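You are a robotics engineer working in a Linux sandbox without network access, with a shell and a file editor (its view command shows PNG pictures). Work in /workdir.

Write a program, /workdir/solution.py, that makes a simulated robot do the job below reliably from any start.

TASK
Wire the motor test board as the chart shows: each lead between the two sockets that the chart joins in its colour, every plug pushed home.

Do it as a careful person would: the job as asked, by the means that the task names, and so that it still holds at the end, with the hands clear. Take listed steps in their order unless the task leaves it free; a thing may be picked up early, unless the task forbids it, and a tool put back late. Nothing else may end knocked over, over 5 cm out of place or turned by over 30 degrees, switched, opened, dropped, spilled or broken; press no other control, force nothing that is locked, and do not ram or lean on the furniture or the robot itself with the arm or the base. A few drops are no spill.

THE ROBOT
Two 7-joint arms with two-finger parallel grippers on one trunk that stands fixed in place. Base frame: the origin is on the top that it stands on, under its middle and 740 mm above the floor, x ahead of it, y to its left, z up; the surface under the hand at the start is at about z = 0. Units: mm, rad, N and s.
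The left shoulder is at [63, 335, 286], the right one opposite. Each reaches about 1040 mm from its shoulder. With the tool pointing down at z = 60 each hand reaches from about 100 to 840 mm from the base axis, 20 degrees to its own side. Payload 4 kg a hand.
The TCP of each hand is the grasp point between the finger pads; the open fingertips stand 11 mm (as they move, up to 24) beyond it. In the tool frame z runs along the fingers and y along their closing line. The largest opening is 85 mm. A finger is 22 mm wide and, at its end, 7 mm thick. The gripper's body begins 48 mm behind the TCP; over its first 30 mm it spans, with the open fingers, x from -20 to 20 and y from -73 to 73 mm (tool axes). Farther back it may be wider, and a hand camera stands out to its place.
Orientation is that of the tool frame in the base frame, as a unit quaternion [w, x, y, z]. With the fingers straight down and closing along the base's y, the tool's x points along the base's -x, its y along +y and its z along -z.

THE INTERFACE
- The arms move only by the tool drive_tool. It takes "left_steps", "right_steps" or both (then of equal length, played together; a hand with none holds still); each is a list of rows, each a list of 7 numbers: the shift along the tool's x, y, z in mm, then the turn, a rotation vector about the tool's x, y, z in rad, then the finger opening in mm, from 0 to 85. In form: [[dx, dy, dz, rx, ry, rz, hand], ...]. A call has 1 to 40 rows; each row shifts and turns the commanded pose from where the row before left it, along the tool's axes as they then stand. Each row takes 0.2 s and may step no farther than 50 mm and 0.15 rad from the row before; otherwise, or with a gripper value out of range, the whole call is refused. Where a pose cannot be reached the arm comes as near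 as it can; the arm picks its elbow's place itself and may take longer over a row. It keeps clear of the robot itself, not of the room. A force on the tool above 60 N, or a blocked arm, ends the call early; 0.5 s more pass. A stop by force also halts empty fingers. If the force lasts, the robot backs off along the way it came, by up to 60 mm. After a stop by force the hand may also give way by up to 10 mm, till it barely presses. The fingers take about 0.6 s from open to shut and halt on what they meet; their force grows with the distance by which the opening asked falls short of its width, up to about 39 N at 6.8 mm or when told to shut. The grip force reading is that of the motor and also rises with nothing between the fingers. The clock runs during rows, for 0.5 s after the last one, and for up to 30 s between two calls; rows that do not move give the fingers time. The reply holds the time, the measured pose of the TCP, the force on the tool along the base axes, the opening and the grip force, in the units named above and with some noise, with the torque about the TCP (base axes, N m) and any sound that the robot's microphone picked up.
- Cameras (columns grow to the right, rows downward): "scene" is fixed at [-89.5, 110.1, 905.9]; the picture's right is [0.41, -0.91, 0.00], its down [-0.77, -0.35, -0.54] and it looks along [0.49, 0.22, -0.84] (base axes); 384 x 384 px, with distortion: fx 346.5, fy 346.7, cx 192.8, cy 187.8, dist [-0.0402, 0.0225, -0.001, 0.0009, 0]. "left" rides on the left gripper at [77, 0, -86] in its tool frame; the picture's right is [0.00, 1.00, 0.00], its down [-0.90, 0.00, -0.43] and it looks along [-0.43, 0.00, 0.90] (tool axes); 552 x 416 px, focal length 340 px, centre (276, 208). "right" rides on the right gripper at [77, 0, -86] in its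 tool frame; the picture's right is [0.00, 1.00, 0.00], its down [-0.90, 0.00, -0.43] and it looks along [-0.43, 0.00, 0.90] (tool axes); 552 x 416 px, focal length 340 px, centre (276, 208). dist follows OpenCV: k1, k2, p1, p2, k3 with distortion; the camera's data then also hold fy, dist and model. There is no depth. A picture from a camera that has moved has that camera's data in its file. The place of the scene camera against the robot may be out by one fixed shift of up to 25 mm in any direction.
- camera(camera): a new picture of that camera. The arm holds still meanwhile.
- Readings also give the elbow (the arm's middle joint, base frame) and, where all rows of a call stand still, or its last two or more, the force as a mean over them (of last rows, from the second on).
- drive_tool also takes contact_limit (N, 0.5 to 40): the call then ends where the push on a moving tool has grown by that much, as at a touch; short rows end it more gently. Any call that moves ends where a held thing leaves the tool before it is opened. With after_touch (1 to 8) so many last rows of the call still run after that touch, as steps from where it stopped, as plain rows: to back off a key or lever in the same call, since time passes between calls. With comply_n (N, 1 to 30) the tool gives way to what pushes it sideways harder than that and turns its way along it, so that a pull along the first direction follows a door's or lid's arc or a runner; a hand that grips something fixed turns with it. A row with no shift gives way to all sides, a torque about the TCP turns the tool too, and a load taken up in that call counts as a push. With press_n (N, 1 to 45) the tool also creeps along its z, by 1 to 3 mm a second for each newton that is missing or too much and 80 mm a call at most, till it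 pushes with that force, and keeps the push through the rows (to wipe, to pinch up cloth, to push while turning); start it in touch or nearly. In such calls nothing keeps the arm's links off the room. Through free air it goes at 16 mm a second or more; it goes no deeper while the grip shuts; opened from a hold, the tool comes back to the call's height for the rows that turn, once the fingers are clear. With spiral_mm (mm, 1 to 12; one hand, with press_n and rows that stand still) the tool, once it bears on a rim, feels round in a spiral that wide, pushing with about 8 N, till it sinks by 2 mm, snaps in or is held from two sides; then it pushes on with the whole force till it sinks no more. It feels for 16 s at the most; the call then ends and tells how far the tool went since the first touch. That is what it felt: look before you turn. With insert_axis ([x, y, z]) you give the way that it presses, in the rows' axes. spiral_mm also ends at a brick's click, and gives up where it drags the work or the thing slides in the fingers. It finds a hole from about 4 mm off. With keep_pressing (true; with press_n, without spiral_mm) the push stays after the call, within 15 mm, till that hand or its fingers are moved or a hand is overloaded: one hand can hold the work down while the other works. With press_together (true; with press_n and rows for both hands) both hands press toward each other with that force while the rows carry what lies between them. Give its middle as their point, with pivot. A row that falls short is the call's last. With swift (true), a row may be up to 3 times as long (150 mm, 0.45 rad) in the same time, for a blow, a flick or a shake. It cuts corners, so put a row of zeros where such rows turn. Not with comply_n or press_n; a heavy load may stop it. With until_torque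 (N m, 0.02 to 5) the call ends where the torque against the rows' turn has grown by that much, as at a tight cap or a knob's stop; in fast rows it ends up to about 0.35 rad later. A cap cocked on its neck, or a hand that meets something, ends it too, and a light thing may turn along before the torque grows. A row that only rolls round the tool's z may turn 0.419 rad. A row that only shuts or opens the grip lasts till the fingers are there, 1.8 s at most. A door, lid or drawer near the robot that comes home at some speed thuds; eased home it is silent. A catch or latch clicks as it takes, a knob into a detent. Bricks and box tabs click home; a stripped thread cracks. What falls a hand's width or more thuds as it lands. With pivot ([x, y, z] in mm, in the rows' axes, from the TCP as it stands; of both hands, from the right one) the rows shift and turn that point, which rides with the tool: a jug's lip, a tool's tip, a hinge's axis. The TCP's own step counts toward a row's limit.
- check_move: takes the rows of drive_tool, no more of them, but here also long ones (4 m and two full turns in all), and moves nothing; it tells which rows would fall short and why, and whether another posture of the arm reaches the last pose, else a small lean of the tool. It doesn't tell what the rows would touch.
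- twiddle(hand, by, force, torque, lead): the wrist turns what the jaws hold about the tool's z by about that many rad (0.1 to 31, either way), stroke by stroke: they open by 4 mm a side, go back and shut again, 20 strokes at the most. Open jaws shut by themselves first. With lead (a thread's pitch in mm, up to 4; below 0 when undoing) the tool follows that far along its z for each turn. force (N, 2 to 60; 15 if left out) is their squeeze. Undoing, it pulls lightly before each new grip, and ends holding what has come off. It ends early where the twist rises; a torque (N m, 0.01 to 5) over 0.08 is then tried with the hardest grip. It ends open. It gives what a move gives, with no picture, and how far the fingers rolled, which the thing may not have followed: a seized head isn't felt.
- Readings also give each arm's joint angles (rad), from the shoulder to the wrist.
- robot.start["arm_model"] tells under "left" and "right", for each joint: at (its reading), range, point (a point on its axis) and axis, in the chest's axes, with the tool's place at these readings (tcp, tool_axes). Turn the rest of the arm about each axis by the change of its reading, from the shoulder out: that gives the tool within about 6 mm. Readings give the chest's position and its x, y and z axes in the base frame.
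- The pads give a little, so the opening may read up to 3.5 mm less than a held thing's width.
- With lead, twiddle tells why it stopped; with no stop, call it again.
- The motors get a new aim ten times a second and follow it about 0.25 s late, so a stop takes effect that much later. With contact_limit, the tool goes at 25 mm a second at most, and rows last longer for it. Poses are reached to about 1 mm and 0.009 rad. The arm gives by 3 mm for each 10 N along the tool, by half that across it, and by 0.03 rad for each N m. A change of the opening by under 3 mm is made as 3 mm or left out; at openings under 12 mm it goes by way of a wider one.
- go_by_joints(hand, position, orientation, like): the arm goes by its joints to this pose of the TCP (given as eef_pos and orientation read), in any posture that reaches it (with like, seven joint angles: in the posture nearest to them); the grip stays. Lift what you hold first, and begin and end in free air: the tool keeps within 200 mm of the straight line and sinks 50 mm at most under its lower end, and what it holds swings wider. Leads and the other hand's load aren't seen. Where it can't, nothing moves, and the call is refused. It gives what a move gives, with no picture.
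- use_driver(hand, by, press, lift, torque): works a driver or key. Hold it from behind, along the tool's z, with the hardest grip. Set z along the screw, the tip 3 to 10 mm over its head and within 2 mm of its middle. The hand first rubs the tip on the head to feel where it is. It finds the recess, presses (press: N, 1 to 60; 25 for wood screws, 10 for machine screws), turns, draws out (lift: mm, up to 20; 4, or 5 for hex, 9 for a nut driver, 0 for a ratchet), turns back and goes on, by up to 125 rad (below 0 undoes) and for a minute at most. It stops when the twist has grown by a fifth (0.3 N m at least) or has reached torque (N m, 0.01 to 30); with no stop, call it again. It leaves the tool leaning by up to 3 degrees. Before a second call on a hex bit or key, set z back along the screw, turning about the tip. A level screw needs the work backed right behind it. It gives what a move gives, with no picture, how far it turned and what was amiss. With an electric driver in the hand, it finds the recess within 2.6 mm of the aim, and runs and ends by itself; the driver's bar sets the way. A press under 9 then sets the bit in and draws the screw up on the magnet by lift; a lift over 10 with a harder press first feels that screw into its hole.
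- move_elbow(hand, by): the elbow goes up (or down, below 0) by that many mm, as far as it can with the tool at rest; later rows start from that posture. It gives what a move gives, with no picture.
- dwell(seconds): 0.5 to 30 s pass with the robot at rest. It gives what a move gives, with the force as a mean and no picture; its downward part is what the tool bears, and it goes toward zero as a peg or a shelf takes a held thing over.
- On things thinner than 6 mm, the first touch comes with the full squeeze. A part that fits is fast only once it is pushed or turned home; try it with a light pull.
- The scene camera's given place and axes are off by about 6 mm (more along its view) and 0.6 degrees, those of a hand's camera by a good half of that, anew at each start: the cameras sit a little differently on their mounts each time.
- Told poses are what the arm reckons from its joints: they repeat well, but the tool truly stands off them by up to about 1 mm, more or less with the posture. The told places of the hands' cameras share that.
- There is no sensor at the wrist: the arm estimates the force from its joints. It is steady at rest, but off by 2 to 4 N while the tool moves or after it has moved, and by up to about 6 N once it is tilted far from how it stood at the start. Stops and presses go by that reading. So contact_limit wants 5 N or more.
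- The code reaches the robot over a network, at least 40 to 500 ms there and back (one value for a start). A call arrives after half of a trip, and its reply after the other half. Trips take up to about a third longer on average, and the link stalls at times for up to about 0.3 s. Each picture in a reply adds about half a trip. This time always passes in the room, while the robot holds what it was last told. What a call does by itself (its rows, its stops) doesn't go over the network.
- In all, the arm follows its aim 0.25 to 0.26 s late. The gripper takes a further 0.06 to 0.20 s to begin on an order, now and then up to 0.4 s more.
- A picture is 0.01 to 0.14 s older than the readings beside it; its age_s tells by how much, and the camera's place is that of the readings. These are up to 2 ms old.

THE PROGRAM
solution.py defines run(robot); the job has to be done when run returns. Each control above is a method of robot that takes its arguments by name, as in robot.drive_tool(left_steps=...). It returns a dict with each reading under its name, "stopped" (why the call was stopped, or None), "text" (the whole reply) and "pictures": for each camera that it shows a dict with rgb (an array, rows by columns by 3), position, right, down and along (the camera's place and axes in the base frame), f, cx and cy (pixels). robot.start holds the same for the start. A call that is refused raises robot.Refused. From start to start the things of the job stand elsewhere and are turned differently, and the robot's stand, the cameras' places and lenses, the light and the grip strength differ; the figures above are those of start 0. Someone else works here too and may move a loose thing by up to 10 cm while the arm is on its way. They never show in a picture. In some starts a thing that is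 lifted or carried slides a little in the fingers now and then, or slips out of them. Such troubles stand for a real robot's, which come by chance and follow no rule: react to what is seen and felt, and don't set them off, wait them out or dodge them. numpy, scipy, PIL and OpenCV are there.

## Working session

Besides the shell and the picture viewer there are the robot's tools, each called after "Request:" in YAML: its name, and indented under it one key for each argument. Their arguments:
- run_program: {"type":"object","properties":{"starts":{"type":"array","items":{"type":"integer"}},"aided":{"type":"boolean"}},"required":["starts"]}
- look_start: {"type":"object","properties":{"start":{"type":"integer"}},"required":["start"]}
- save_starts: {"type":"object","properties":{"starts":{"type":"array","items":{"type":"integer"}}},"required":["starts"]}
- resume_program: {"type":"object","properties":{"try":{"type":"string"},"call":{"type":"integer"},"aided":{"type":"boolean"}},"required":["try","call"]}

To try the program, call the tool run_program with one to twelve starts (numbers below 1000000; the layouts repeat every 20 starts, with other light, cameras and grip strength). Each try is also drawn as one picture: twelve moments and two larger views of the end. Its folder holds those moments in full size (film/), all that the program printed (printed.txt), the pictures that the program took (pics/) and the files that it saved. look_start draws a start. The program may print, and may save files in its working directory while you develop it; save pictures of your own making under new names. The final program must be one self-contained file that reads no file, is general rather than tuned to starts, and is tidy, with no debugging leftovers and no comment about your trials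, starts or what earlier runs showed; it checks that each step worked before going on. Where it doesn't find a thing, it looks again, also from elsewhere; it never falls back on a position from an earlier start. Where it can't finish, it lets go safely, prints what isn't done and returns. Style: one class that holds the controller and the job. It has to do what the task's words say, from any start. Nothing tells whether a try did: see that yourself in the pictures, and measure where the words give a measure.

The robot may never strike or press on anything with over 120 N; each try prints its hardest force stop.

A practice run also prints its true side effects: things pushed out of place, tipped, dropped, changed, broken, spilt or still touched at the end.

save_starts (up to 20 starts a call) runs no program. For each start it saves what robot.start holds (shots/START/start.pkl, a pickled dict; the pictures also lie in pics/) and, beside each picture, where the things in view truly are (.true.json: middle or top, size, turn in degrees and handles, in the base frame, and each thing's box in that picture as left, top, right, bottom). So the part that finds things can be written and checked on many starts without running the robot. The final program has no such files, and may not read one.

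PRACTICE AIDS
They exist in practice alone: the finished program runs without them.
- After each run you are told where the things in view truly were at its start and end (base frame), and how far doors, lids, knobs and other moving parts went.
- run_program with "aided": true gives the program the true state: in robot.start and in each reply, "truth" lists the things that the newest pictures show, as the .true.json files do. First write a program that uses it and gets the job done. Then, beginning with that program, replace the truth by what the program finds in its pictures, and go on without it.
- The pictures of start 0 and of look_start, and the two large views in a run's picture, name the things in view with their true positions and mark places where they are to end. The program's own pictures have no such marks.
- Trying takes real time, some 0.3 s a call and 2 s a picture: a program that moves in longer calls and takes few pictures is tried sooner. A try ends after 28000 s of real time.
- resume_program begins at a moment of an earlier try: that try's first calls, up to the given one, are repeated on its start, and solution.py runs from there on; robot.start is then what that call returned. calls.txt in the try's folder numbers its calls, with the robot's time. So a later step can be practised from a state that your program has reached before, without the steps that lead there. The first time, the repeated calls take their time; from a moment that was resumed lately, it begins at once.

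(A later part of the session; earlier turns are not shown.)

```bash
cd /workdir/dev; cat src/30_arm.py
```

```text
def posture(shoulder, poses):
    """The arm with its elbow up at these tool poses; ease is below 0 where it is cramped or short."""
    along = poses[..., :3, 2]
    wrist = poses[..., :3, 3] - WRIST * along
    reach, swing = length(wrist - shoulder), bearing(wrist - shoulder)
    span = np.clip(reach, 150, UPPER_ARM + FOREARM - 1)
    rise = (np.arcsin((wrist - shoulder)[..., 2] / reach)
            + np.arccos((UPPER_ARM ** 2 + span ** 2 - FOREARM ** 2) / (2 * UPPER_ARM * span)))
    upper = heading(swing) * np.cos(rise)[..., None] + UP * np.sin(rise)[..., None]
    elbow = shoulder + UPPER_ARM * upper
    fore = unit(wrist - elbow)
    hinge, bend, side = np.cross(UP, heading(swing)), unit(np.cross(fore, along)), -poses[..., :3, 1]
    twist = np.arctan2(dot(np.cross(hinge, bend), fore), dot(hinge, bend))
    flex = np.arccos(np.clip(dot(fore, along), -1, 1))
    roll = np.arctan2(dot(np.cross(bend, side), along), dot(bend, side))
    joints = np.stack([-swing, np.pi / 2 - rise, 0 * rise, np.arccos(dot(upper, fore)), twist, flex, roll], -1)
    ease = np.min([(reach - 275) / 300, (722 - reach) / 300, flex - 0.3, 1.92 - flex,
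                   2.97 - np.abs(roll), 2.3 - np.abs(twist)], 0)
    return SimpleNamespace(joints=joints, elbow=elbow, wrist=wrist, swing=swing, roll=roll, ease=ease)


def tool_poses(shoulder, joints):
    """The tool poses of an arm whose joints (a row for each pose) stand as posture gives them."""
    upper = Rotation.from_euler("ZY", joints[:, :2] * [-1, 1]).as_matrix()
    fore = upper @ turned(np.outer(joints[:, 3], [0, 1, 0]))
    tool = fore @ Rotation.from_euler("ZYZ", joints[:, 4:] + [0, 0, np.pi]).as_matrix()
    return posed(tool, shoulder + UPPER_ARM * upper[..., 2] + FOREARM * fore[..., 2] + WRIST * tool[..., 2])


def arm_balls(shoulder, poses):
    """Middles and radii of balls that fill the hand and its arm."""
    arm = posture(shoulder, poses)
    share = np.arange(6)[:, None] / 6
    links = [a[..., None, :] * (1 - share) + b[..., None, :] * share
             for a, b in ((arm.wrist, arm.elbow), (arm.elbow, shoulder))]
    return (np.concatenate([placed(poses, HAND_BALLS[:, :3])] + links, -2),
            np.concatenate([HAND_BALLS[:, 3], np.full(12, 50.0)]))


def finger_points(opening):
    """Points on the outsides of the fingers, in the tool frame."""
    corners = FINGER_CORNERS + np.outer(np.interp(FINGER_CORNERS[:, 2], [-70, -30], [0.1, 0.5]), [0, opening, 0])
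    return np.concatenate([corners * [x, y, 1] for x in (-1, 0, 1) for y in (-1, 1)])


def box_gaps(points, boxes):
    """Each point's distance from the nearest box; below 0 inside one."""
    beyond = np.maximum(boxes[:, 0] - points[..., None, :], points[..., None, :] - boxes[:, 1])
    return (length(np.maximum(beyond, 0)) + np.minimum(beyond.max(-1), 0)).min(-1)


def ball_gaps(one, other):
    gaps = length(one[0][..., :, None, :] - other[0][..., None, :, :])
    return (gaps - one[1][:, None] - other[1]).min((-1, -2))


def yaw_between(shoulder, start, goal):
    """The turn about the vertical from start to goal that keeps the last joint off its stop."""
    first, last = posture(shoulder, start), posture(shoulder, goal)
    rough = last.swing - last.roll - first.swing + first.roll
    return rough + wrap(azimuth_of(goal) - azimuth_of(start) - rough)


def yaw_tied(start, goal, pivots):
    """The turn about the vertical that keeps the back of the hand, and its cable, towards a pivot."""
    first, last = bearing(start[..., :3, 3] - pivots[0]), bearing(goal[..., :3, 3] - pivots[1])
    return wrap(last - first) + wrap(azimuth_of(goal) - last) - wrap(azimuth_of(start) - first)


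def between(start, goal, yaw, shares, pivots=None):
    """Poses on the way from start to goal: straight, or swung round a pivot (its first and last place)."""
    azimuth = azimuth_of(start)
    first, last = yawed(-azimuth) @ start[:3, :3], yawed(-azimuth - yaw) @ goal[:3, :3]
    axes = yawed(azimuth + yaw * shares) @ first @ turned(np.outer(shares, turn_of(first.T @ last)))
    a, b = start[:3, 3], goal[:3, 3]
    if pivots is None:
        return posed(axes, a + np.outer(shares, b - a))
    a, b = a - pivots[0], b - pivots[1]
    swing = wrap(bearing(b) - bearing(a))
    spokes = (yawed(swing * shares) @ (a + np.outer(shares, yawed(-swing) @ b - a))[..., None])[..., 0]
    return posed(axes, pivots[0] + np.outer(shares, pivots[1] - pivots[0]) + spokes)


def rows_along(poses, opening):
    """The rows of drive_tool that lead through these poses from the first on."""
    steps = np.linalg.inv(poses[:-1]) @ poses[1:]
    return np.column_stack([steps[:, :3, 3], turn_of(steps[:, :3, :3]), np.full(len(steps), opening)])


def paced(path, step, gentle=False):
    """Each hand's poses of path(shares of the way), as close together as rows have to be."""
    count = 1
    while True:
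        shares = np.linspace(0, 1, count + 1)
        ways = path((1 - np.cos(np.pi * shares)) / 2 if gentle else shares)
        rows = np.concatenate([rows_along(way, 0) for way in ways.values()])
        excess = max(length(rows[:, :3]).max() / step, length(rows[:, 3:6]).max() / 0.145)
        if excess <= 1:
            return ways
        count = max(count + 1, int(count * excess))


def joined(legs):
    """The hands' ways along these legs, one after the other."""
    return {hand: np.concatenate([legs[0][hand][:1]] + [leg[hand][1:] for leg in legs]) for hand in legs[0]}


def stacked(*groups):
    """One row of poses for each hand, from groups that hold one pose or several a hand."""
    return {hand: np.concatenate([np.reshape(group[hand], (-1, 4, 4)) for group in groups]) for hand in groups[0]}


def chosen(poses, which):
    return {hand: own[which] for hand, own in poses.items()}


def raised(poses, by):
    return {hand: shifted(own, np.multiply.outer(by, UP)) for hand, own in poses.items()}


def viewing_poses(target, distance, sight):
    """Tool poses whose camera sees the target from about this direction, and how far off it each is."""
    off, way, roll = combinations(np.radians([0, 12, 24, 36, 48]), around(8), around(16))
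    basis = frame(sight, np.array([0.6, 0.8, 0.0]))
    sights = (heading(way) * np.sin(off)[:, None] + UP * np.cos(off)[:, None]) @ basis.T
    axes = frame(sights, heading(roll) @ basis.T) @ frame(unit(CAMERA_AXES @ [0, -0.15, 1]), np.eye(3)[0]).T
    return posed(axes, target - distance * sights, CAMERA_AT), off


def station(centre, azimuth, turn, lean, out, up):
    side = azimuth + np.radians(turn)
    return posed(leaning(side, np.radians(lean)), centre + heading(side) * out + UP * up)


def abreast(centre, azimuth):
    """Both hands' poses across a place, with the left one towards azimuth."""
    return {hand: station(centre, azimuth + np.pi * (hand == "right"), *ABREAST) for hand in HANDS}


def lead_under(poses, hold):
    """Points along a lead that hangs from a hand at these poses, with its plug held like this."""
    tops = poses[..., :3, 3] - 55 * np.sign(hold[0, 2]) * poses[..., :3, 0]
    return tops[..., None, :] - np.outer(np.linspace(40, 235, 6), UP)


def backed(poses, by):
    """These tool poses, drawn back along the fingers."""
    return shifted(poses, -by * poses[..., :3, 2])


def above(poses):
    """These poses, and those on the way up from them."""
    return np.array([shifted(poses, height * UP) for height in (0, 150, 260)])


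def holding(slant, middle):
    """A plug's poses in the tool frame, with its pin slanted from the fingers towards the camera."""
    return posed(turned(np.multiply.outer(slant, [0, 1, 0])), middle)


def flat_holds():
    """The ways to hold a plug that lies flat, with the fingertips just off the ground, and what each costs.
    The hand may lean along the plug or across it; with its camera over the cable it can only lay the lead elsewhere."""
    along, across, flip = combinations(np.radians([0, -18, 15, -30]), np.radians([0, -12, 12]), [0, np.pi])
    axes = Rotation.from_euler("ZYX", np.column_stack([flip, np.pi / 2 + along, 0 * flip])).as_matrix() @ yawed(across)
    up, forward = axes[:, :, 0], 6 * np.sign(along) * np.cos(flip)
    clearance = np.where(along + across, 2.2, 4.0)
    depth = ((finger_points(22) @ up.T).min(0) + BODY_HALF[0] - clearance - forward * up[:, 0]) / up[:, 2]
    return posed(axes, np.column_stack([forward, 0 * depth, depth])), 3 * np.abs(along) + 12 * np.abs(across) + 3 * flip


def slant_of(hold):
    return np.arctan2(hold[0, 2], hold[2, 2])


def insertable(hold):
    """Whether a plug held like this sits firmly and can go home before the fingers meet the board."""
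    across, _, along = (FINGERTIP - hold[:3, 3]) @ hold[:3, :3]
    return abs(slant_of(hold) - SLANT) < 0.28 and 2 < along < BODY_HALF[2] - 1.2 and 2 < across < 17


def snagging(cables, tips):
    """How far pins with their tips at these places reach below the cables beside them."""
    near = length(tips[..., None, :2] - cables[:, :2]) < 13
    return np.max(near * (cables[:, 2] + 5 - tips[..., None, 2]), -1, initial=0)


def crushing(cables, poses):
    """How far a hand that comes down to these poses presses the cables down, as a cost."""
    beside = cables[:, None] - placed(poses, HAND_BALLS[:8, :3])[..., None, :, :]
    under = length(beside[..., :2]) < HAND_BALLS[:8, 3]
    depths = np.max(under * (beside[..., 2] + HAND_BALLS[:8, 3] / 2), -1, initial=0)
    return np.tanh(depths.sum(-1) / 2500) * 2


def crowded(gaps, need, want):
    """A cost for clearances: 0 from the wanted one on, 100 or more below the needed one."""
    return np.maximum(1 - gaps / want, 0) + 100 * ((gaps < need) + np.maximum(need - gaps, 0) / want)
```

```bash
cd /workdir/dev; cat src/80_class.py
```

```text
class Wiring:
    """The robot's controller, and the job of wiring the board."""

    def __init__(self, robot):
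        self.robot = robot
        self.now = robot.start
        chest, axes = np.array(self.now["chest position"]), np.array(self.now["chest axes"])
        self.shoulder = {h: chest + np.array(self.now["arm_model"][h]["point"][1]) @ axes for h in HANDS}
        self.opening = {hand: 85.0 for hand in HANDS}
        self.camera_error = {hand: np.zeros(6) for hand in HANDS}
        self.white = {hand: np.ones(3) for hand in HANDS}
        self.board = None       # x, y and yaw
        self.chart = {}         # colour: its two sockets
        self.places = {}        # hand: the places where it could take a hanging plug
        self.plan = None        # how the lead in work is passed between the hands and plugged in
        self.overview = []      # the latest views of the table
        self.colour = None      # the lead in work
        self.held = {}          # hand: the pose of its plug in the tool frame
        self.plugged = set()    # sockets that have their plug
        self.standing = {}      # socket: its plug's azimuth and how far it is from home; None once that may have changed
        self.sounds = []        # what was heard since the last plug was set in
        self.cables = np.zeros((0, 3))      # points on the plugged leads
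        self.shunned = []       # places where a plug of the lead in work could not be taken
        self.mended = []        # sockets whose plug needed mending, once for each time

    # Readings

    def pose(self, hand):
        w, x, y, z = self.now[f"{hand}_orientation"]
        return posed(Rotation.from_quat([x, y, z, w]).as_matrix(), np.array(self.now[f"{hand}_eef_pos"], float))

    def poses(self, hands=HANDS):
        return {hand: self.pose(hand) for hand in hands}

    def roll(self, hand):
        return self.now[f"{hand}_joint angles"][6] * JOINT_SIGNS[hand][6]

    def width(self, hand):
        return self.now[f"{hand}_gripper_width"]

    def picture(self, hand):
        picture = self.robot.camera(camera=hand)["pictures"][hand]
        view = corrected(view_of(picture, hand), self.camera_error[hand])
        view.white = self.white[hand]
        return view

    def socket(self, name):
        return on_board(self.board, [*SOCKETS[name], BOARD_TOP])

    def dangling(self, hand):
        """Whether a lead hangs free from this hand."""
        return list(self.held) == [hand] and not self.plugged & set(self.chart[self.colour])

    # Planning

    def room(self, hand, poses, opening, floor=-1.0):
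        """How far the hand and its arm are, at each pose, from the things that rise above a floor."""
        middles, radii = arm_balls(self.shoulder[hand], poses)
        robot = (length(middles[..., :2]) - radii - 60).min(-1)
        for shoulder in self.shoulder.values():
            beside = middles[..., :len(HAND_BALLS), :] - shoulder
            beside[..., 2] = np.maximum(beside[..., 2], 0)
            robot = np.minimum(robot, (length(beside) - HAND_BALLS[:, 3] - 65).min(-1))
        if self.board is None:
            return robot
        plugs = [[[x - half, y - half, 0], [x + half, y + half, BOARD_TOP + height]]
                 for x, y in map(SOCKETS.get, self.plugged) for half, height in ((7, 28), (3, 40))]
        boxes = np.concatenate([BOARD_BOXES, BENCH_BOXES, np.reshape(plugs, (-1, 2, 3))])
        boxes = boxes[boxes[:, 1, 2] > floor]
        bulk = box_gaps(to_board(self.board, middles), boxes) - radii
        fingers = box_gaps(to_board(self.board, placed(poses, finger_points(opening))), boxes)
        return np.minimum(robot, np.minimum(bulk.min(-1), fingers.min(-1)))

    def apart(self, poses):
        """How far the two arms are from each other at these poses (one or many a hand)."""
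        return ball_gaps(*(arm_balls(self.shoulder[hand], poses[hand]) for hand in HANDS))

    def winding(self, poses):
        """The direction from the right hand to the left one (0 if that is to the left), and a number that pairs
        of poses share if the hands can carry a lead from one to the other with no wrist meeting its stop."""
        direction = wrap(bearing(poses["left"][..., :3, 3] - poses["right"][..., :3, 3]) - np.pi / 2)
        number = 0
        for hand, outwards in zip(HANDS, (direction + np.pi / 2, direction - np.pi / 2)):
            arm = posture(self.shoulder[hand], poses[hand])
            azimuth = outwards + wrap(azimuth_of(poses[hand]) - outwards)
            number = 10 * number + np.round((azimuth - arm.swing + arm.roll) / (2 * np.pi))
        return direction, number

    def awkward(self, hand, poses, opening, need=10.0, want=30.0, floor=-1.0):
        """A cost for each pose: 0 if easy and roomy, 100 or more if not to be used."""
        return (crowded(posture(self.shoulder[hand], poses).ease, 0, 0.25)
                + crowded(self.room(hand, poses, opening, floor), need, want))

    def hindrance(self, poses, others=None):
        """A cost for passing through each of these poses of one hand or both."""
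        both = {**(others or self.poses()), **poses}
        costs = crowded(self.apart(both), 4, 30)
        for hand, own in poses.items():
            costs = costs + self.awkward(hand, own, 12 if len(poses) == 2 or others else self.opening[hand], 2, 30)
            if self.board is not None:
                lowest = lead_under(own, self.held[hand])[..., -1, :] if self.dangling(hand) else own[..., :3, 3] - 40 * UP
                leads = [[[*-BOARD_HALF, 0], [*BOARD_HALF, 140 if self.plugged else 90]]]
                gaps = box_gaps(to_board(self.board, lowest), np.concatenate([leads, BENCH_BOXES]))
                costs += 2 * crowded(gaps, -np.inf, 30)
        for hand in filter(self.dangling, () if others else HANDS):
            lead = lead_under(both[hand], self.held[hand]), np.full(6, 20)
            costs += 3 * crowded(ball_gaps(lead, arm_balls(self.shoulder[OTHER[hand]], both[OTHER[hand]])), -np.inf, 20)
        return costs

    def ways(self, goals, starts=None, step=40.0, gentle=False, pivot=None):
        """Each hand's poses, row by row, from where it is (or from starts) to its goal. One hand goes
        straight or round a pivot; two swing round their middle, so that a lead between them stays slack."""
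        starts = starts or self.poses(goals)
        if len(goals) == 2:
            pivots = [np.mean([end[h][:3, 3] for h in HANDS], 0) for end in (starts, goals)]
            yaws = {h: yaw_tied(starts[h], goals[h], pivots) for h in goals}
        elif pivot is None:
            pivots, yaws = None, {h: wrap(azimuth_of(goals[h]) - azimuth_of(starts[h])) for h in goals}
        else:
            pivots, yaws = [pivot] * 2, {h: yaw_between(self.shoulder[h], starts[h], goals[h]) for h in goals}
        return paced(lambda shares: {h: between(starts[h], goals[h], yaws[h], shares, pivots) for h in goals}, step, gentle)

    def ways_through(self, stops, **options):
        """The hands' ways through these stops (each a pose for every hand)."""
        return joined([self.ways(goals, starts, **options) for starts, goals in zip(stops, stops[1:])])

    def route(self, stops, leg, others=None):
        """The best ways from the first of these stops to the second by any of the others, with leg(i, j)
        as the ways from one to another; None if there are none. Legs are tried as they seem of use."""
        spans = []
        for hand, poses in stops.items():
            places, rolls = poses[:, :3, 3], posture(self.shoulder[hand], poses).roll
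            spans += [length(places[:, None] - places) / 40, np.abs(rolls[:, None] - rolls) / 0.145]
        own = self.hindrance(stops, others)
        costs = 3 + np.max(spans, 0) * (1 + np.minimum(own[:, None], own).clip(0, 6))
        legs, best, least = {}, None, 1e4
        for _ in range(150 * (own[1] < 100)):
            totals, before = dijkstra(costs, indices=0, return_predecessors=True)
            if totals[1] > 0.8 * least:
                break
            chain = [1]
            while chain[0]:
                chain.insert(0, before[chain[0]])
            pairs = list(zip(chain, chain[1:]))
            for pair in set(pairs) - set(legs):
                legs[pair] = leg(*pair)
                met = self.hindrance(legs[pair], others)
                met[np.logical_and.accumulate((met >= 100) & (met < met[0] + 10))] = 6
                costs[pair] = 3 + np.sum(1 + 2 * met[1:]) + 1e4 * (met.max() >= 100)
            if sum(costs[pair] for pair in pairs) < least:
                best, least = pairs, sum(costs[pair] for pair in pairs)
        return best and joined([legs[pair] for pair in best])

    def route_alone(self, hand, goal, starts=None):
        """The best way for one hand to a far pose, over or round whatever is between."""
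        shoulder, ends = self.shoulder[hand], np.array([(starts or self.poses())[hand], goal])
        swing, radius, height, roll = combinations(np.radians(np.arange(-100, 101, 20)), [330, 430, 530], [250, 350, 450],
                                                   np.linspace(*posture(shoulder, ends).roll, 2))
        upright = posed(leaning(azimuth_of(ends)), ends[:, :3, 3])
        vias = np.concatenate([backed(ends, 50), backed(ends, 110)]
                              + [shifted(poses, UP * by) for poses in (ends, upright) for by in (40, 100, 180, 260)]
                              + [posed(leaning(swing - roll), shoulder * [1, 1, 0] + heading(swing) * radius[:, None] + np.outer(height, UP))])
        stops = np.concatenate([ends, vias[self.hindrance({hand: vias}, starts) < 100]])
        joints = posture(shoulder, stops).joints
        if not starts:
            joints[0, 6] = self.roll(hand) + wrap(joints[0, 6] - self.roll(hand))
        return self.route({hand: stops}, lambda i, j: paced(
            lambda shares: {hand: tool_poses(shoulder, joints[i] + np.outer(shares, joints[j] - joints[i]))},
            40, self.dangling(hand)), starts)

    def route_together(self, starts, goals):
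        """The best ways for both hands to far poses, with a lead between them."""
        x, y, z, azimuth = combinations(np.arange(-160, 161, 80), np.arange(-320, 321, 80), [130, 210], around(18))
        vias = abreast(on_board(self.board, np.column_stack([x, y, z])), azimuth)
        vias = stacked(*(raised(end, [50, 110, 170]) for end in (starts, goals)), vias)
        vias = chosen(vias, self.winding(vias)[1] == self.winding(starts)[1])
        stops = stacked(starts, goals, chosen(vias, self.hindrance(vias) < 100))
        return self.route(stops, lambda i, j: self.ways(chosen(stops, j), chosen(stops, i), step=30))

    def resting_pose(self, hand, *others):
        """The cost of the hand's best pose high up and clear of these poses of the other one, and that pose."""
        swing, radius, height, twist = combinations(np.radians(np.arange(-90, 91, 15)), [340, 400], [70, 160], [-1.6, 0, 1.6])
        places = self.shoulder[hand] + heading(swing) * radius[:, None] + np.outer(height, UP)
        poses = posed(leaning(swing + twist), places)
        gaps = self.apart({hand: poses[:, None], OTHER[hand]: np.array(others)}).min(1)
        costs = (self.awkward(hand, poses, 85, 20, 60) + 3 * crowded(gaps, 35, 200) + np.abs(twist) / 20
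                 + np.maximum(600 - length(places[:, :2] - self.board[:2]), 0) / 300
                 + length(places - self.pose(hand)[:3, 3]) / 2000)
        return costs.min(), poses[costs.argmin()]

    # Moving

    def drive(self, ways, **options):
        """Lead the hands along their ways; tells why the move was stopped, or None."""
        rows = {hand: rows_along(way, self.opening[hand]) for hand, way in ways.items()}
        for first in range(0, min(map(len, rows.values())), 40):
            self.now = self.robot.drive_tool(
                **{f"{hand}_steps": steps[first:first + 40].tolist() for hand, steps in rows.items()}, **options)
            self.sounds += re.findall(r"heard: (.*)", self.now["text"])
            if any(self.width(hand) < 8 for hand in self.held):
                raise Trouble("a plug has slipped from the fingers")
            if self.now["stopped"]:
                return self.now["stopped"]
        return None

    def arrived(self, hand, goal):
        miss = np.linalg.inv(goal) @ self.pose(hand)
        return length(miss[:3, 3]) < 4 and length(turn_of(miss[:3, :3])) < 0.04

    def follow(self, ways):
        """Lead the hands along their ways, and see that they get to the end."""
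        goals = {hand: way[-1] for hand, way in ways.items()}
        for _ in range(2):
            stopped = self.drive(ways)
            if stopped:
                raise Trouble(f"a move was stopped: {stopped}")
            if all(self.arrived(hand, goal) for hand, goal in goals.items()):
                return
            self.raise_elbows(goals)
            ways = self.ways(goals)
        raise Trouble("a hand fell short of its pose")

    def move(self, hand, goal, **options):
        self.follow(self.ways({hand: goal}, **options))

    def raise_elbows(self, hands):
        for hand in hands:
            sag = posture(self.shoulder[hand], self.pose(hand)).elbow[2] - self.now[f"{hand}_elbow"][2]
            if sag > 25:
                self.now = self.robot.move_elbow(hand=hand, by=float(sag))

    def travel(self, hand, goal):
        """Take one hand to a far pose, and see that its elbow is up there."""
        other = OTHER[hand]
        if not self.arrived(hand, goal):
            if other not in self.held and self.board is not None and self.apart({hand: goal, other: self.pose(other)}) < 30:
                self.rest(other, goal)
            ways = self.route_alone(hand, goal)
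            if not ways:
                raise Trouble(f"no free way for the {hand} hand")
            if stopped := self.drive(ways):
                raise Trouble(f"a move was stopped: {stopped}")
        self.raise_elbows([hand])
        arm = posture(self.shoulder[hand], goal)
        if length(self.now[f"{hand}_elbow"] - arm.elbow) > 120 or not self.arrived(hand, goal):
            self.settle(hand, goal)

    def carry(self, goals):
        """Take both hands, with the lead between them, to far poses."""
        if not all(self.arrived(hand, goal) for hand, goal in goals.items()):
            ways = self.route_together(self.poses(), goals)
            if not ways:
                raise Trouble(f"no free way for the {self.colour} lead")
            self.follow(ways)

    def settle(self, hand, goal):
        """Go by the joints to a pose nearby, into the posture with the elbow up."""
        x, y, z, w = Rotation.from_matrix(goal[:3, :3]).as_quat()
        like = posture(self.shoulder[hand], goal).joints * JOINT_SIGNS[hand]
        try:
            self.now = self.robot.go_by_joints(hand=hand, position=goal[:3, 3].tolist(),
                                               orientation=[w, x, y, z], like=like.tolist())
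        except self.robot.Refused:
            pass
        if not self.arrived(hand, goal):
            raise Trouble(f"the {hand} hand cannot reach its pose")

    def grip(self, hand, opening):
        self.opening[hand] = float(opening)
        if opening > 0:
            self.held.pop(hand, None)
        self.now = self.robot.drive_tool(**{f"{hand}_steps": [[0, 0, 0, 0, 0, 0, self.opening[hand]]]})

    def press(self, hand, force, **options):
        """Push straight down with this force."""
        down = -self.pose(hand)[2, :3]
        self.drive({hand: np.array([self.pose(hand)] * 7)}, press_n=force, insert_axis=down.tolist(), **options)

    def rest(self, hand, *coming):
        """Take the hand out of the way of the other one, and of the poses that it is going to."""
        cost, pose = self.resting_pose(hand, self.pose(OTHER[hand]), *coming)
        if cost >= 100:
            raise Trouble(f"no room for the {hand} hand")
        self.travel(hand, pose)

    def look(self, target, distance, sight=-UP, hands=HANDS, roll=None):
        """A picture of the target from about this direction, by the hand that has it easiest."""
        poses, off = viewing_poses(target, distance, unit(sight))
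        options = []
        for hand in hands:
            rolls = posture(self.shoulder[hand], poses).roll
            costs = (self.awkward(hand, poses, 85, 20, 60) + 2 * off + 100 * (poses[:, 2, 2] > -0.45)
                     + length(poses[:, :3, 3] - self.pose(hand)[:3, 3]) / 1500
                     + (np.abs(rolls - self.roll(hand)) / 8 if roll is None else np.abs(rolls - roll)))
            options.append((costs.min(), hand, poses[costs.argmin()]))
        cost, hand, pose = min(options, key=lambda option: option[0])
        if cost >= 100:
            raise Trouble("no pose to look from")
        if self.board is not None:
            self.rest(OTHER[hand], pose)
        self.opening[hand] = 85.0
        self.travel(hand, pose)
        return self.picture(hand)

    # The board and the chart

    def find_board(self):
        """Find the board, and learn from its sockets how each hand's camera truly sits."""
        middle = sum(self.pose(hand)[:3, 3] for hand in HANDS) / 2 * [1, 1, 0]
        elsewhere = (self.look(middle + shift, 450, hands=[hand]) for shift, hand in (
            ([-130, 0, 0], HANDS[int(middle[1] < 0)]), ([-100, 220, 0], "left"), ([-100, -220, 0], "right"),
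            ([60, 120, 0], "left"), ([60, -120, 0], "right")))
        first = (view_of(self.robot.start["pictures"][hand], hand) for hand in HANDS)
        for view in itertools.chain(first, elsewhere):
            board, count = match_board(socket_spots(view))
            if count >= 9:
                self.board = board
                break
        else:
            raise Trouble("the board is not to be seen")
        target = on_board(self.board, [-15, 0, BOARD_TOP])
        views = {}
        for hand in HANDS:
            rolls = np.array([2.3, 0.8, -0.8, -2.3]) * (1 if self.roll(hand) > 0 else -1)
            views[hand] = [self.look(target, distance, hands=[hand], roll=roll)
                           for roll, distance in zip(rolls, (330, 220, 330, 220))]
        self.board, self.camera_error = fit_board(views["left"] + views["right"], self.board)
        self.white = {hand: board_white(views[hand], self.board) for hand in HANDS}

    def read_chart(self):
        for distance, aside, down in ((420, 0, 0.75), (380, 0.3, 0.6), (380, -0.3, 0.6), (340, 0, 0.5)):
            sight = yawed(self.board[2]) @ [1, aside, -down]
            self.chart = chart_pairs(self.look(on_board(self.board, [290, 0, 130]), distance, sight), self.board)
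            if self.chart:
                return
        raise Trouble("the chart cannot be read")
```

```bash
cd /workdir/dev; cat src/85_pick.py
```

```text
    # Picking a lead up

    def best_pick(self, plugs, views, hands):
        """The best of the ways to take one of these lying plugs from above: cost, hand, tool pose and plug."""
        holds, hold_costs = flat_holds()
        options = [(40, None, None, None)]
        for plug, hand in itertools.product(plugs, hands):
            middle = plug.pose[:3, 3]
            poses = posed(frame(plug.pose[:3, 2] * [1, 1, 0], UP), middle) @ np.linalg.inv(holds)
            floor = BOARD_TOP if middle[2] > BOARD_TOP else 0
            costs = (self.awkward(hand, poses, 22, 1, 20, floor) + self.awkward(hand, shifted(poses, 150 * UP), 85, 3)
                     + hold_costs + 40 * clutter(views, self.colour, plug.pose) + 30 * max(1.6 - plug.merit, 0)
                     + 6 * sum(length(middle - place) < 20 for place in self.shunned))
            pose = poses[costs.argmin()]
            options.append((costs.min() + self.resting_pose(OTHER[hand], *above(pose))[0] / 3, hand, pose, plug.pose))
        return min(options, key=lambda option: option[0])

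    def plug_near(self, views, place, reach):
        """The lying plug of the lead in work that these views show near a place."""
        middle = to_board(self.board, place)[:2]
        plugs = lying_plugs(views, self.colour, self.board, middle - reach, middle + reach)
        if not plugs:
            self.shunned.append(place)
            raise Trouble(f"the {self.colour} plug is not where it was seen")
        return max(plugs, key=lambda plug: plug.merit - length(plug.pose[:3, 3] - place) / 400)

    def survey(self):
        """Find the best way to take the lead in work: in the latest views of the table, else in new ones."""
        for spots in ((), *SURVEYS):
            if spots:
                self.overview = [self.look(on_board(self.board, [x, y, 0]), 420) for x, y in spots]
            if self.overview:
                plugs = lying_plugs(self.overview, self.colour, self.board, (-380, -520), (330, 520))
                _, hand, pose, plug = self.best_pick(plugs, self.overview, HANDS)
                if hand:
                    return hand, pose, plug
        raise Trouble(f"no {self.colour} plug is seen within reach")

    def pick(self):
        """Take the lead by a plug from above, and lift it till it hangs."""
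        hand, pose, plug = self.survey()
        self.rest(OTHER[hand], *above(pose))
        self.opening[hand] = 85.0
        for height, reach in ((150, 110), (45, 20)):
            self.travel(hand, shifted(pose, UP * height))
            views = [self.picture(hand)]
            _, _, pose, plug = self.best_pick([self.plug_near(views, plug[:3, 3], reach)], views, [hand])
            if pose is None:
                raise Trouble(f"the {self.colour} plug cannot be reached")
        self.opening[hand] = 22.0
        self.move(hand, shifted(pose, UP * 20), step=8)
        blocked = self.drive(self.ways({hand: pose}, step=4), contact_limit=9)
        if not blocked or self.pose(hand)[2, 3] < pose[2, 3] + 2:
            self.grip(hand, 0)
        if not 10 < self.width(hand) < 14:
            self.shunned.append(plug[:3, 3])
            self.grip(hand, 22)
            raise Trouble(f"the fingers missed the {self.colour} plug")
        self.held[hand] = np.linalg.inv(pose) @ plug
        self.lift(hand, plug)

    def lift(self, hand, plug):
        """Lift a plug, if possible towards its lead's middle, till the lead hangs."""
        self.move(hand, shifted(self.pose(hand), 60 * UP), step=25, gentle=True)
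        back, height, turn = combinations([100, 50, 0, -50], [290, 260], [0, -0.5, 0.5])
        tops = posed(leaning(azimuth_of(self.pose(hand)) + turn), plug[:3, 3] - np.outer(back, plug[:3, 2]) + np.outer(height, UP))
        options = [self.ways({hand: top}, step=25, gentle=True) for top in tops]
        costs = [self.awkward(hand, ways[hand][3:], 12).max() for ways in options] - (back + height) / 100 + np.abs(turn)
        if costs.min() < 90:
            self.follow(options[costs.argmin()])

    def lay_down(self, hand):
        """Lay the lead that hangs from the hand on the table, where its plug can be taken again with ease."""
        x, y, way = combinations(np.arange(-200, 201, 40), [-300, -250, -200, 200, 250, 300], [0, np.pi])
        plugs = posed(frame(heading(self.board[2] + way), UP), on_board(self.board, np.column_stack([x, y, 0 * x + 6])))
        holds, _ = flat_holds()
        lows = shifted(plugs, 24 * UP) @ np.linalg.inv(holds[int(self.held[hand][0, 2] < 0)])
        highs = shifted(lows, 230 * UP - 170 * plugs[:, :3, 2])
        retakes = plugs @ np.linalg.inv(holds[0])
        costs = (self.awkward(hand, lows, 30) + self.awkward(hand, highs, 30) + self.awkward(hand, shifted(lows, 100 * UP), 30)
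                 + np.min([self.awkward(taker, retakes, 22, 1, 60, 0) + self.awkward(taker, shifted(retakes, 150 * UP), 85)
                           for taker in HANDS], 0) + length(highs[:, :3, 3] - self.pose(hand)[:3, 3]) / 400)
        if self.overview:
            costs += [20 * clutter(self.overview, self.colour, plug) for plug in plugs]
        self.rest(OTHER[hand], highs[costs.argmin()], lows[costs.argmin()])
        self.travel(hand, highs[costs.argmin()])
        self.move(hand, lows[costs.argmin()], step=15)

    # Passing it between the hands

    def hanging_places(self, taker):
        """For each side from which this hand may come, the roomiest place for it to watch and take a hanging plug."""
        x, y, z, azimuth = combinations(np.arange(-200, 201, 40), np.arange(-360, 361, 40), [130, 170, 210], around(24))
        centres = on_board(self.board, np.column_stack([x, y, z]))
        ground = to_board(self.board, centres - np.multiply.outer([0, 1.3, 2], heading(azimuth) * z[:, None]))
        gaps = box_gaps(ground * [1, 1, 0], np.concatenate([BOARD_BOXES, BENCH_BOXES[1:]]))
        costs = np.hypot(x, y) / 500 + crowded(gaps, -np.inf, 70).sum(0) / 2 + 100 * ((gaps[0] < 70) & (z < 200))

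        def poses(hand, stand):
            return station(centres[costs < 100], azimuth[costs < 100] + np.pi * (hand != taker), *stand)

        holder, takes, holds = OTHER[taker], (*REACH_IN, *WATCH, LET_GO, ABREAST), (HOLD_FLAT, HOLD_UPRIGHT, ABREAST)
        for hand, stand in [*itertools.product([taker], takes), *itertools.product([holder], holds), (taker, HOLD_UPRIGHT), (holder, LET_GO)]:
            costs[costs < 100] += self.awkward(hand, poses(hand, stand), 85, 15, 50)
        for pair in [*itertools.product(takes[:-1], [HOLD_UPRIGHT]), (ABREAST, ABREAST)]:
            costs[costs < 100] += crowded(self.apart({taker: poses(taker, pair[0]), holder: poses(holder, pair[1])}), 5, 30)
        best = costs.reshape(-1, 24).argmin(0) * 24 + np.arange(24)
        return SimpleNamespace(centres=centres[best], azimuths=azimuth[best], costs=costs[best],
                               abreast=abreast(centres[best], azimuth[best] + np.pi * (taker == "right")))

    def stand(self, hand, stand, taker):
        centre, azimuth = self.plan.hang[taker]
        return station(centre, azimuth + np.pi * (hand != taker), *stand)

    def stands(self, stand, taker):
        return {hand: self.stand(hand, stand, taker) for hand in HANDS}

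    def watch(self, hand):
        """Look at the hanging plug from two sides in turn till it is still; gives its pose and the last views."""
        views, last = [], None
        for stand in WATCH * 7:
            self.travel(hand, self.stand(hand, stand, hand))
            views = [*views[-1:], self.picture(hand)]
            plug = hanging_plug(views, self.colour, self.plan.hang[hand][0]) if len(views) == 2 else None
            if plug is not None and last is not None and length(plug[:3, 3] - last[:3, 3]) < 2:
                return plug, views
            last = plug
        raise Trouble(f"no {self.colour} plug is seen to hang still")

    def reach_for(self, hand, plug, bulge):
        """The best tool pose for taking a hanging plug pin down, whose cable bulges this far towards the hand."""
        turn, slant, roll = combinations(np.radians(np.arange(-60, 61, 5)), SLANT + np.radians([0, 2, 4, 6, 8]),
                                         np.radians([0, -14, 14]))
        azimuth = self.plan.hang[hand][1]
        faces = posed(frame(plug[:3, 2], heading(azimuth + turn)), plug[:3, 3])
        poses = faces @ posed(turned(np.outer(roll, [1, 0, 0])), 0) @ np.linalg.inv(holding(slant, GRIP_POINT))
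        askew = np.abs(wrap(4 * bearing(faces[:, :3, 0] @ plug[:3, :3]))) / 4
        cable = plug[:3, 3] + bulge * heading(azimuth) + np.outer(np.arange(90, 140, 4), UP)
        brushing = np.maximum(2 - box_gaps(placed(np.linalg.inv(poses), cable), HAND_BACK).min(1), 0)
        gaps = self.apart({hand: poses, OTHER[hand]: self.pose(OTHER[hand])})
        costs = (self.awkward(hand, poses, 85) + self.awkward(hand, backed(poses, 30), 85) + crowded(gaps, 5, 20)
                 + 8 * askew ** 2 + np.abs(turn) + 7 * (slant - SLANT) + 5 * np.abs(roll) + brushing / 3)
        if costs.min() >= 100:
            raise Trouble(f"the hanging {self.colour} plug cannot be reached")
        return poses[costs.argmin()]

    def close_in(self, hand, bulge):
        """Bring the open fingers round the hanging plug without pushing it away; gives its pose."""
        for extra in (0, 8, 16):
            plug, views = self.watch(hand)
            self.move(hand, backed(self.reach_for(hand, plug, bulge + extra), 30), step=25)
            plug, _ = fit_plug([*views, self.picture(hand)], self.colour, plug, [3, 3, 3, 0.15, 0.15, 0.2])
            self.move(hand, self.reach_for(hand, plug, bulge + extra), step=10)
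            seen, _ = fit_plug([self.picture(hand)], self.colour, plug, [3, 3, 3, 0.03, 0.03, 0.1])
            if length(seen[:3, 3] - plug[:3, 3]) < 6:
                return seen
        raise Trouble(f"the hanging {self.colour} plug swings away")

    def take(self, hand):
        """Take the plug that hangs from the other hand, pin down."""
        holder = OTHER[hand]
        self.opening[hand] = 85.0
        flat = slant_of(self.held[holder]) > 1
        self.travel(holder, self.stand(holder, HOLD_FLAT if flat else HOLD_UPRIGHT, hand))
        plug = self.close_in(hand, 0 if flat else 10)
        self.grip(hand, 0)
        if not 10 < self.width(hand) < 13.5:
            self.grip(hand, 85)
            raise Trouble(f"the fingers missed the hanging {self.colour} plug")
        hold = np.linalg.inv(self.pose(hand)) @ plug
        self.held[hand] = holding(slant_of(hold), hold[:3, 3] * [1, 0, 1])
        self.check_hold(hand, self.picture(hand))
        self.follow(self.ways(self.stands(ABREAST, hand), step=25))

    def check_hold(self, hand, view):
        """See how the plug sits in the fingers now."""
        expected = self.pose(hand) @ self.held[hand]
        plug, _ = fit_plug([view], self.colour, expected, [2, 0.7, 2, 0.02, 0.03, 0.02])
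        self.held[hand] = np.linalg.inv(self.pose(hand)) @ plug

    def hand_over(self, hand):
        """Let this hand's plug go, so that it hangs from the other hand."""
        taker = hand if self.winding(self.stands(ABREAST, hand))[1] == self.winding(self.poses())[1] else OTHER[hand]
        self.carry(self.stands(ABREAST, taker))
        self.follow(self.ways({hand: self.stand(hand, LET_GO, taker),
                               OTHER[hand]: self.stand(OTHER[hand], HOLD_UPRIGHT, taker)}, step=25))
        self.grip(hand, 85)
        self.move(hand, backed(self.pose(hand), 50), step=15)
```

```bash
cd /workdir/dev; cat src/90_job.py src/99_run.py
```

```text
    # Planning how it is plugged in

    def seats(self, hand, socket, azimuths=around(36)):
        """Tool poses that have the hand's plug home in a socket, and what each costs."""
        plugs = posed(frame(-UP, heading(azimuths)), self.socket(socket) + UP * BODY_HALF[2])
        poses = plugs @ np.linalg.inv(self.held.get(hand, holding(SLANT, GRIP_POINT)))
        costs = sum(self.awkward(hand, backed(poses, by), 19, 1, 14, BOARD_TOP) for by in (0, 70))
        return poses, costs + crushing(self.cables, poses)

    def clear_shift(self, hand, socket, seat):
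        """The shift from a seat to where a plug can be lowered with no cable under it."""
        radius, way = combinations([0, 10, 20, 30], around(16))
        shifts = heading(way) * radius[:, None]
        places = self.socket(socket) + shifts
        cables = length(places[:, None, :2] - self.cables[:, :2]).min(1, initial=99)
        plugs = np.min([length(places - self.socket(other)) for other in self.plugged - {socket}] + [99 + radius], 0)
        costs = (4 * crowded(cables, -np.inf, 22) + crowded(plugs, 20, 26) + radius / 60
                 + crowded(box_gaps(to_board(self.board, places), BOARD_BOXES[1:]), 10, 16)
                 + self.awkward(hand, shifted(seat, shifts + 20 * UP), 12, 2, 14, BOARD_TOP))
        return shifts[costs.argmin()] * (costs.min() < 100)

    def waiting_poses(self, seat):
        """Poses behind or beside a hand at its seat, for the hand with the lead's other plug; and their costs."""
        aside, slope, turn, lean = combinations(np.radians(np.arange(-90, 91, 30)), np.radians([30, 45, 60]),
                                                np.radians(np.arange(-90, 91, 30)), np.radians([15, 32]))
        way = azimuth_of(seat) + np.pi + aside
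        places = placed(seat, GRIP_POINT[None]) + 130 * (heading(way) * np.cos(slope)[:, None] + np.outer(np.sin(slope), UP))
        costs = (aside ** 2 + turn ** 2) / 3 + abs(slope - 0.9) + snagging(self.cables, places - PIN_TIP * UP) / 20
        return posed(leaning(way + turn, lean), places, GRIP_POINT), costs

    def turning(self, hand, starts, seats, first):
        """What it costs to bring a lead's second plug round the first one, from starts to seats."""
        yaws = yaw_between(self.shoulder[hand], starts, seats)
        before, after = (bearing(poses[..., :3, 3] - self.socket(first)) for poses in (starts, seats))
        facing = wrap(azimuth_of(starts) - before) + yaws - wrap(after - before)
        return facing ** 2 / 4 + np.abs(yaws) / 3 + 100 * (np.abs(facing) > 3.7)

    def second_way(self, hand, start, socket, first):
        """The best way for a lead's second plug round the first one and down beside its socket; or None."""
        anchor = self.socket(first) + UP * BODY_HALF[2]

        def highest(pose, share):
            away = placed(pose, GRIP_POINT[None])[0] - anchor
            return shifted(pose, UP * (share * np.sqrt(max(TETHER ** 2 - away[:2] @ away[:2], 60 ** 2)) - away[2]))

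        seats, costs = self.seats(hand, socket)
        costs += self.turning(hand, start, seats, first)
        best, found = 50, None
        for index, share in itertools.product(np.argsort(costs), (1, 0.75)):
            if costs[index] < best - 0.5:
                low = shifted(seats[index], self.clear_shift(hand, socket, seats[index]) + 22 * UP)
                stops = [{hand: stop} for stop in (start, highest(start, share), highest(low, share), low)]
                legs = [self.ways(goals, starts, step=12, pivot=anchor) for starts, goals in zip(stops, stops[1:])]
                tips = placed(legs[1][hand], GRIP_POINT[None])[:, 0] - PIN_TIP * UP
                cost = (costs[index] + self.awkward(hand, joined(legs)[hand], 12, 2, 14, BOARD_TOP).max() / 2
                        + snagging(self.cables, tips).max() / 20 + 1 - share)
                if cost < best:
                    best, found = cost, joined(legs)
        return found

    def beginnings(self):
        """The ways to begin plugging in: cost, hand, its socket and the other's, and both hands' poses."""
        sockets = self.chart[self.colour]
        for hand, (first, second) in itertools.product(HANDS, (sockets, sockets[::-1])):
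            other = OTHER[hand]
            seats, seat_costs = self.seats(hand, first)
            goals, goal_costs = self.seats(other, second)
            for seat, seat_cost in zip(seats[seat_costs < 100], seat_costs[seat_costs < 100]):
                waits, costs = self.waiting_poses(seat)
                costs += (seat_cost + length(waits[:, :3, 3] - self.socket(second)) / 150
                          + (goal_costs + self.turning(other, waits[:, None], goals, first)).min(1))
                likely = np.argsort(costs)[:120]
                waits = waits[likely]
                costs = costs[likely] + self.awkward(other, waits, 12) + crowded(
                    np.minimum(*(self.apart({hand: backed(seat, by), other: waits}) for by in (0, 70))), 10, 40)
                for index in np.argsort(costs)[:4]:
                    yield costs[index], hand, first, second, {hand: seat, other: waits[index]}

    def make_plan(self):
        """Choose how the lead is plugged in and, to suit that, where each hand takes its hanging plug."""
        windings = {hand: self.winding(places.abreast) for hand, places in self.places.items()}
        plans = []
        for cost, hand, first, second, poses in self.beginnings():
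            direction, number = self.winding(poses)
            plan = SimpleNamespace(cost=cost, hand=hand, first=first, second=second, poses=poses, hang={}, last=[])
            for taker, (directions, numbers) in windings.items():
                places = self.places[taker]
                costs = places.costs / 2 + np.abs(directions - direction) / 3 + 3 * (numbers != number)
                plan.cost += costs.min()
                plan.hang[taker] = places.centres[costs.argmin()], places.azimuths[costs.argmin()]
                plan.last += [taker] * int(numbers[costs.argmin()] == number)
            plans.append(plan)
        for self.plan in sorted((plan for plan in plans if plan.cost < 50 and plan.last), key=lambda plan: plan.cost):
            if self.workable(self.plan):
                return
        raise Trouble(f"no way to bring the {self.colour} lead to its sockets")

    def workable(self, plan):
        """Whether there are free ways for all that a plan needs."""
        other = OTHER[plan.hand]
        stops = [self.stands(ABREAST, taker) for taker in plan.last] + [raised(plan.poses, OVERHEAD)]
        self.plugged.add(plan.first)
        ways = self.second_way(other, plan.poses[other], plan.second, plan.first)
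        self.plugged.remove(plan.first)
        if not ways or self.hindrance(raised(plan.poses, np.linspace(30, OVERHEAD, 4))).max() >= 100:
            return False
        retreat = self.retreat(plan.hand, plan.poses)[-1]
        _, rest = self.resting_pose(plan.hand, *ways[other][::-3])
        return (self.route_alone(plan.hand, rest, {**plan.poses, plan.hand: retreat})
                and all(self.route_together(*ends) for ends in itertools.combinations(stops, 2)))

    def retreat(self, hand, poses):
        """A hand's way straight back from a seat, as far as the arm has it easy."""
        way = backed(poses[hand], np.arange(0, 151, 15)[:, None])
        easy = self.awkward(hand, way, 19) + crowded(self.apart({**poses, hand: way}), 10, 30) < 1
        easy[:5] = True
        return way[np.logical_and.accumulate(easy)]

    # Plugging it in

    def plug_first(self):
        hand, socket, poses = self.plan.hand, self.plan.first, self.plan.poses
        turns = np.radians(np.arange(-20, 21, 5))
        seats, costs = self.seats(hand, socket, azimuth_of(poses[hand]) + turns)
        seat = seats[np.argmin(costs + 3 * np.abs(turns) + crowded(self.apart({**poses, hand: seats}), 5, 40))]
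        shift = self.clear_shift(hand, socket, seat)
        low = {hand: shifted(seat, shift + 22 * UP), OTHER[hand]: shifted(poses[OTHER[hand]], shift / 2 + 10 * UP)}
        if self.hindrance(raised(low, [10, OVERHEAD - 22])).max() >= 100:
            low = raised({**poses, hand: seat}, 22)
        self.carry(raised(poses, OVERHEAD))
        for holder in HANDS:
            self.check_hold(holder, self.picture(holder))
            if not insertable(self.held[holder]):
                raise Trouble(f"the {self.colour} plug has shifted in the fingers")
        self.follow(self.ways_through([self.poses(), raised(low, OVERHEAD - 22), low], step=15))
        self.insert(hand, socket)

    def plug_second(self, hand, socket, first):
        self.check_hold(hand, self.picture(hand))
        ways = self.second_way(hand, self.pose(hand), socket, first)
        if not ways:
            self.put_down(hand)
            raise Trouble(f"no way to bring the {self.colour} plug to {socket}")
        self.rest(OTHER[hand], *ways[hand][::-3])
        self.follow(ways)
        self.insert(hand, socket)
        self.rest(hand)

    def hover(self, hand, place):
        """Set the held plug upright with its tip just over a place."""
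        plug = posed(frame(-UP, self.pose(hand)[:3, 0]), place + UP * (PIN_TIP + 5))
        self.move(hand, plug @ np.linalg.inv(self.held[hand]), step=6)

    def tip(self, hand):
        return placed(self.pose(hand) @ self.held[hand], UP[None] * PIN_TIP)[0]

    def set_in(self, hand, socket):
        """Bring the pin into the socket; if it meets the rim, feel round for the hole."""
        self.hover(hand, self.socket(socket))
        view = self.picture(hand)
        self.check_hold(hand, view)
        place = self.socket(socket) + board_shift(view, self.board)
        self.hover(hand, place)
        self.sounds = []
        self.drive(self.ways({hand: shifted(self.pose(hand), -11 * UP)}, step=2), contact_limit=6)
        if place[2] - self.tip(hand)[2] < 4:
            self.press(hand, 15, spiral_mm=6)

    def push_home(self, hand, socket, forces):
        """Press the plug down, harder each time, till it has snapped home; gives how far from home it is left."""
        for force in forces:
            self.press(hand, force)
            view = aligned(self.picture(hand), self.board)
            _, proud = standing_plug([view], self.colour, self.socket(socket), [azimuth_of(self.pose(hand))])
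            if proud > 10 or proud < 2 * PROUD and any("snap" in sound for sound in self.sounds):
                break
        return proud

    def insert(self, hand, socket):
        """Set the plug into the socket beside it, push it home and let go."""
        self.raise_elbows([hand])
        self.set_in(hand, socket)
        if self.push_home(hand, socket, (26, 35, 44)) > 10:
            raise Trouble(f"the {self.colour} plug has not found socket {socket}")
        self.leave(hand, socket)

    def leave(self, hand, socket):
        """Let go of a plug in its socket, and draw the fingers back from among the leads."""
        self.grip(hand, 19)
        self.plugged.add(socket)
        self.standing = None
        self.follow({hand: self.retreat(hand, self.poses())})

    # Checking and mending

    def inspect(self):
        """Look the board over: see how each plug stands, and where the cables run."""
        target = on_board(self.board, [-5, 0, 50])
        views = [aligned(self.look(target, 280, yawed(self.board[2]) @ [ahead, aside, -1]), self.board)
                 for ahead, aside in ((0.1, 0.7), (0.75, 0), (0.1, -0.7))]
        begun = [colour for colour in self.chart if colour == self.colour or self.plugged & set(self.chart[colour])]
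        self.standing = {socket: standing_plug(views, colour, self.socket(socket))
                         for colour in begun for socket in self.chart[colour]
                         if occupied(views, colour, self.socket(socket)) > (-0.05 if socket in self.plugged else 0.3)}
        self.plugged = set(self.standing)
        self.cables = cable_points(views, [colour for colour in begun if colour != "white"], self.board)

    def regrip(self, socket):
        """Take a plug again as it stands in its socket; gives the hand that has it."""
        azimuth, proud = self.standing[socket]
        quarter, turn = combinations(around(4), np.radians([0, -10, 10, -20, 20]))
        options = []
        for hand in HANDS:
            self.plugged.remove(socket)
            seats, costs = self.seats(hand, socket, azimuth + quarter + turn)
            self.plugged.add(socket)
            costs += 5 * np.abs(turn) + [3 * sum(length(seat[:3, 3] - place) < 3 for place in self.shunned) for seat in seats]
            options.append((costs.min(), hand, seats[costs.argmin()]))
        cost, hand, seat = min(options, key=lambda option: option[0])
        if cost >= 100:
            raise Trouble(f"the plug in socket {socket} cannot be reached")
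        self.shunned.append(seat[:3, 3])
        seat = shifted(seat, proud * UP)
        way = self.retreat(hand, {hand: seat, OTHER[hand]: self.resting_pose(OTHER[hand], seat)[1]})
        self.rest(OTHER[hand], *way)
        self.opening[hand] = 24.0
        self.travel(hand, way[-1])
        self.standing = None
        if not self.drive(self.ways({hand: seat}, step=5), contact_limit=12):
            self.grip(hand, 0)
        if not 10 < self.width(hand) < 13.5:
            self.leave(hand, socket)
            raise Trouble(f"the fingers missed the plug in socket {socket}")
        self.held[hand] = holding(SLANT, GRIP_POINT)
        return hand

    def unplug(self, socket):
        """Pull a plug out; it stays in the hand, which is given."""
        hand = self.regrip(socket)
        self.drive(self.ways({hand: shifted(self.pose(hand), 34 * UP)}, step=2))
        self.check_hold(hand, self.picture(hand))
        if self.tip(hand)[2] < BOARD_TOP + 2:
            self.leave(hand, socket)
            raise Trouble(f"the plug in socket {socket} does not come out")
        self.plugged.remove(socket)
        return hand

    def mend(self, socket):
        """Press a plug that is not home; if that was tried, pull it out to set it in afresh."""
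        self.mended.append(socket)
        if self.mended.count(socket) % 2:
            hand = self.regrip(socket)
            self.push_home(hand, socket, [44])
            self.leave(hand, socket)
        else:
            self.unplug(socket)

    # The job

    def faults(self, colour):
        """The sockets of a lead that lack their plug, or whose plug was not home when last seen."""
        return [socket for socket in self.chart[colour]
                if socket not in self.plugged or self.standing and self.standing[socket][1] > PROUD]

    def advance(self):
        """Do the next step with the lead in work."""
        sockets = self.chart[self.colour]
        done = [socket for socket in sockets if socket in self.plugged]
        unfit = [hand for hand, hold in self.held.items() if not insertable(hold)]
        if len(self.held) == 2:
            if unfit or list(self.held)[-1] not in self.plan.last:
                self.hand_over((unfit or self.plan.last)[0])
            else:
                self.plug_first()
        elif self.held and done:
            self.plug_second(*self.held, *set(sockets) - set(done), *done)
        elif self.held and slant_of(*self.held.values()) < 0:
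            self.put_down(*self.held)
        elif self.held:
            self.take(OTHER[next(iter(self.held))])
        elif self.standing is None:
            self.inspect()
        elif len(done) == 2:
            self.mend(self.faults(self.colour)[0])
        elif done:
            self.plugged.remove(*done)
            self.make_plan()
            self.plugged.add(*done)
            self.rise(self.unplug(*done))
        else:
            self.make_plan()
            self.pick()

    def rise(self, hand):
        """Lift a hand straight up: till its lead hangs free if it can, or a little if it is low."""
        pose = self.pose(hand)
        heights = np.arange(0, (320 if self.dangling(hand) else 110) - pose[2, 3], 10)
        way = shifted(pose, np.outer(heights, UP))
        easy = (posture(self.shoulder[hand], way).ease > 0) & (self.apart({**self.poses(), hand: way}) > 5)
        way = way[np.logical_and.accumulate(easy | (heights < 25))]
        if len(way) > 1:
            self.drive({hand: way})

    def put_down(self, hand):
        """Let go of the hand's plug: low over the table if its lead hangs free, else where it is."""
        if self.dangling(hand):
            self.lay_down(hand)
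        else:
            self.standing = None
        self.grip(hand, 30)
        self.overview = []
        self.rise(hand)

    def regroup(self):
        """After a trouble: see what the hands still hold, and bring them clear."""
        self.overview = []
        for hand in HANDS:
            if self.opening[hand] == 0 and self.width(hand) < 8:
                self.grip(hand, 22)
                self.standing = None
        for hand in sorted(HANDS, key=lambda hand: hand in self.held):
            self.rise(hand)

    def attempt(self, step, *arguments):
        """Do a step; tells whether it worked."""
        try:
            step(*arguments)
            return True
        except (Trouble, self.robot.Refused) as trouble:
            print(f"Trouble: {trouble}")
        with contextlib.suppress(Trouble, self.robot.Refused):
            self.regroup()
        return False

    def wire(self, colour):
        """Work on a lead till both its plugs are seen to be home; if that fails, let go of it."""
        self.colour, self.shunned = colour, []
        steps = 36
        while steps > 0 and (self.standing is None or self.faults(colour)):
            steps -= 1 if self.attempt(self.advance) else 4
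        for hand in list(self.held):
            if not self.attempt(self.put_down, hand):
                self.grip(hand, 30)

    def work(self):
        for step in (self.find_board, self.read_chart):
            if not any(self.attempt(step) for _ in range(3)):
                print("Not done: no lead is plugged in.")
                return
        self.places = {hand: self.hanging_places(hand) for hand in HANDS}
        # The sockets by the motor come first, as they need the most room.
        order = sorted(self.chart, key=lambda colour: min(length(MOTOR - SOCKETS[socket]) for socket in self.chart[colour]))
        for colour in order * 3:
            if self.faults(colour):
                self.wire(colour)
        for hand in HANDS:
            self.attempt(self.rest, hand)
        for colour in order:
            for socket in self.faults(colour):
                print(f"Not done: the {colour} plug is not home in socket {socket}.")


def run(robot):
    Wiring(robot).work()
```

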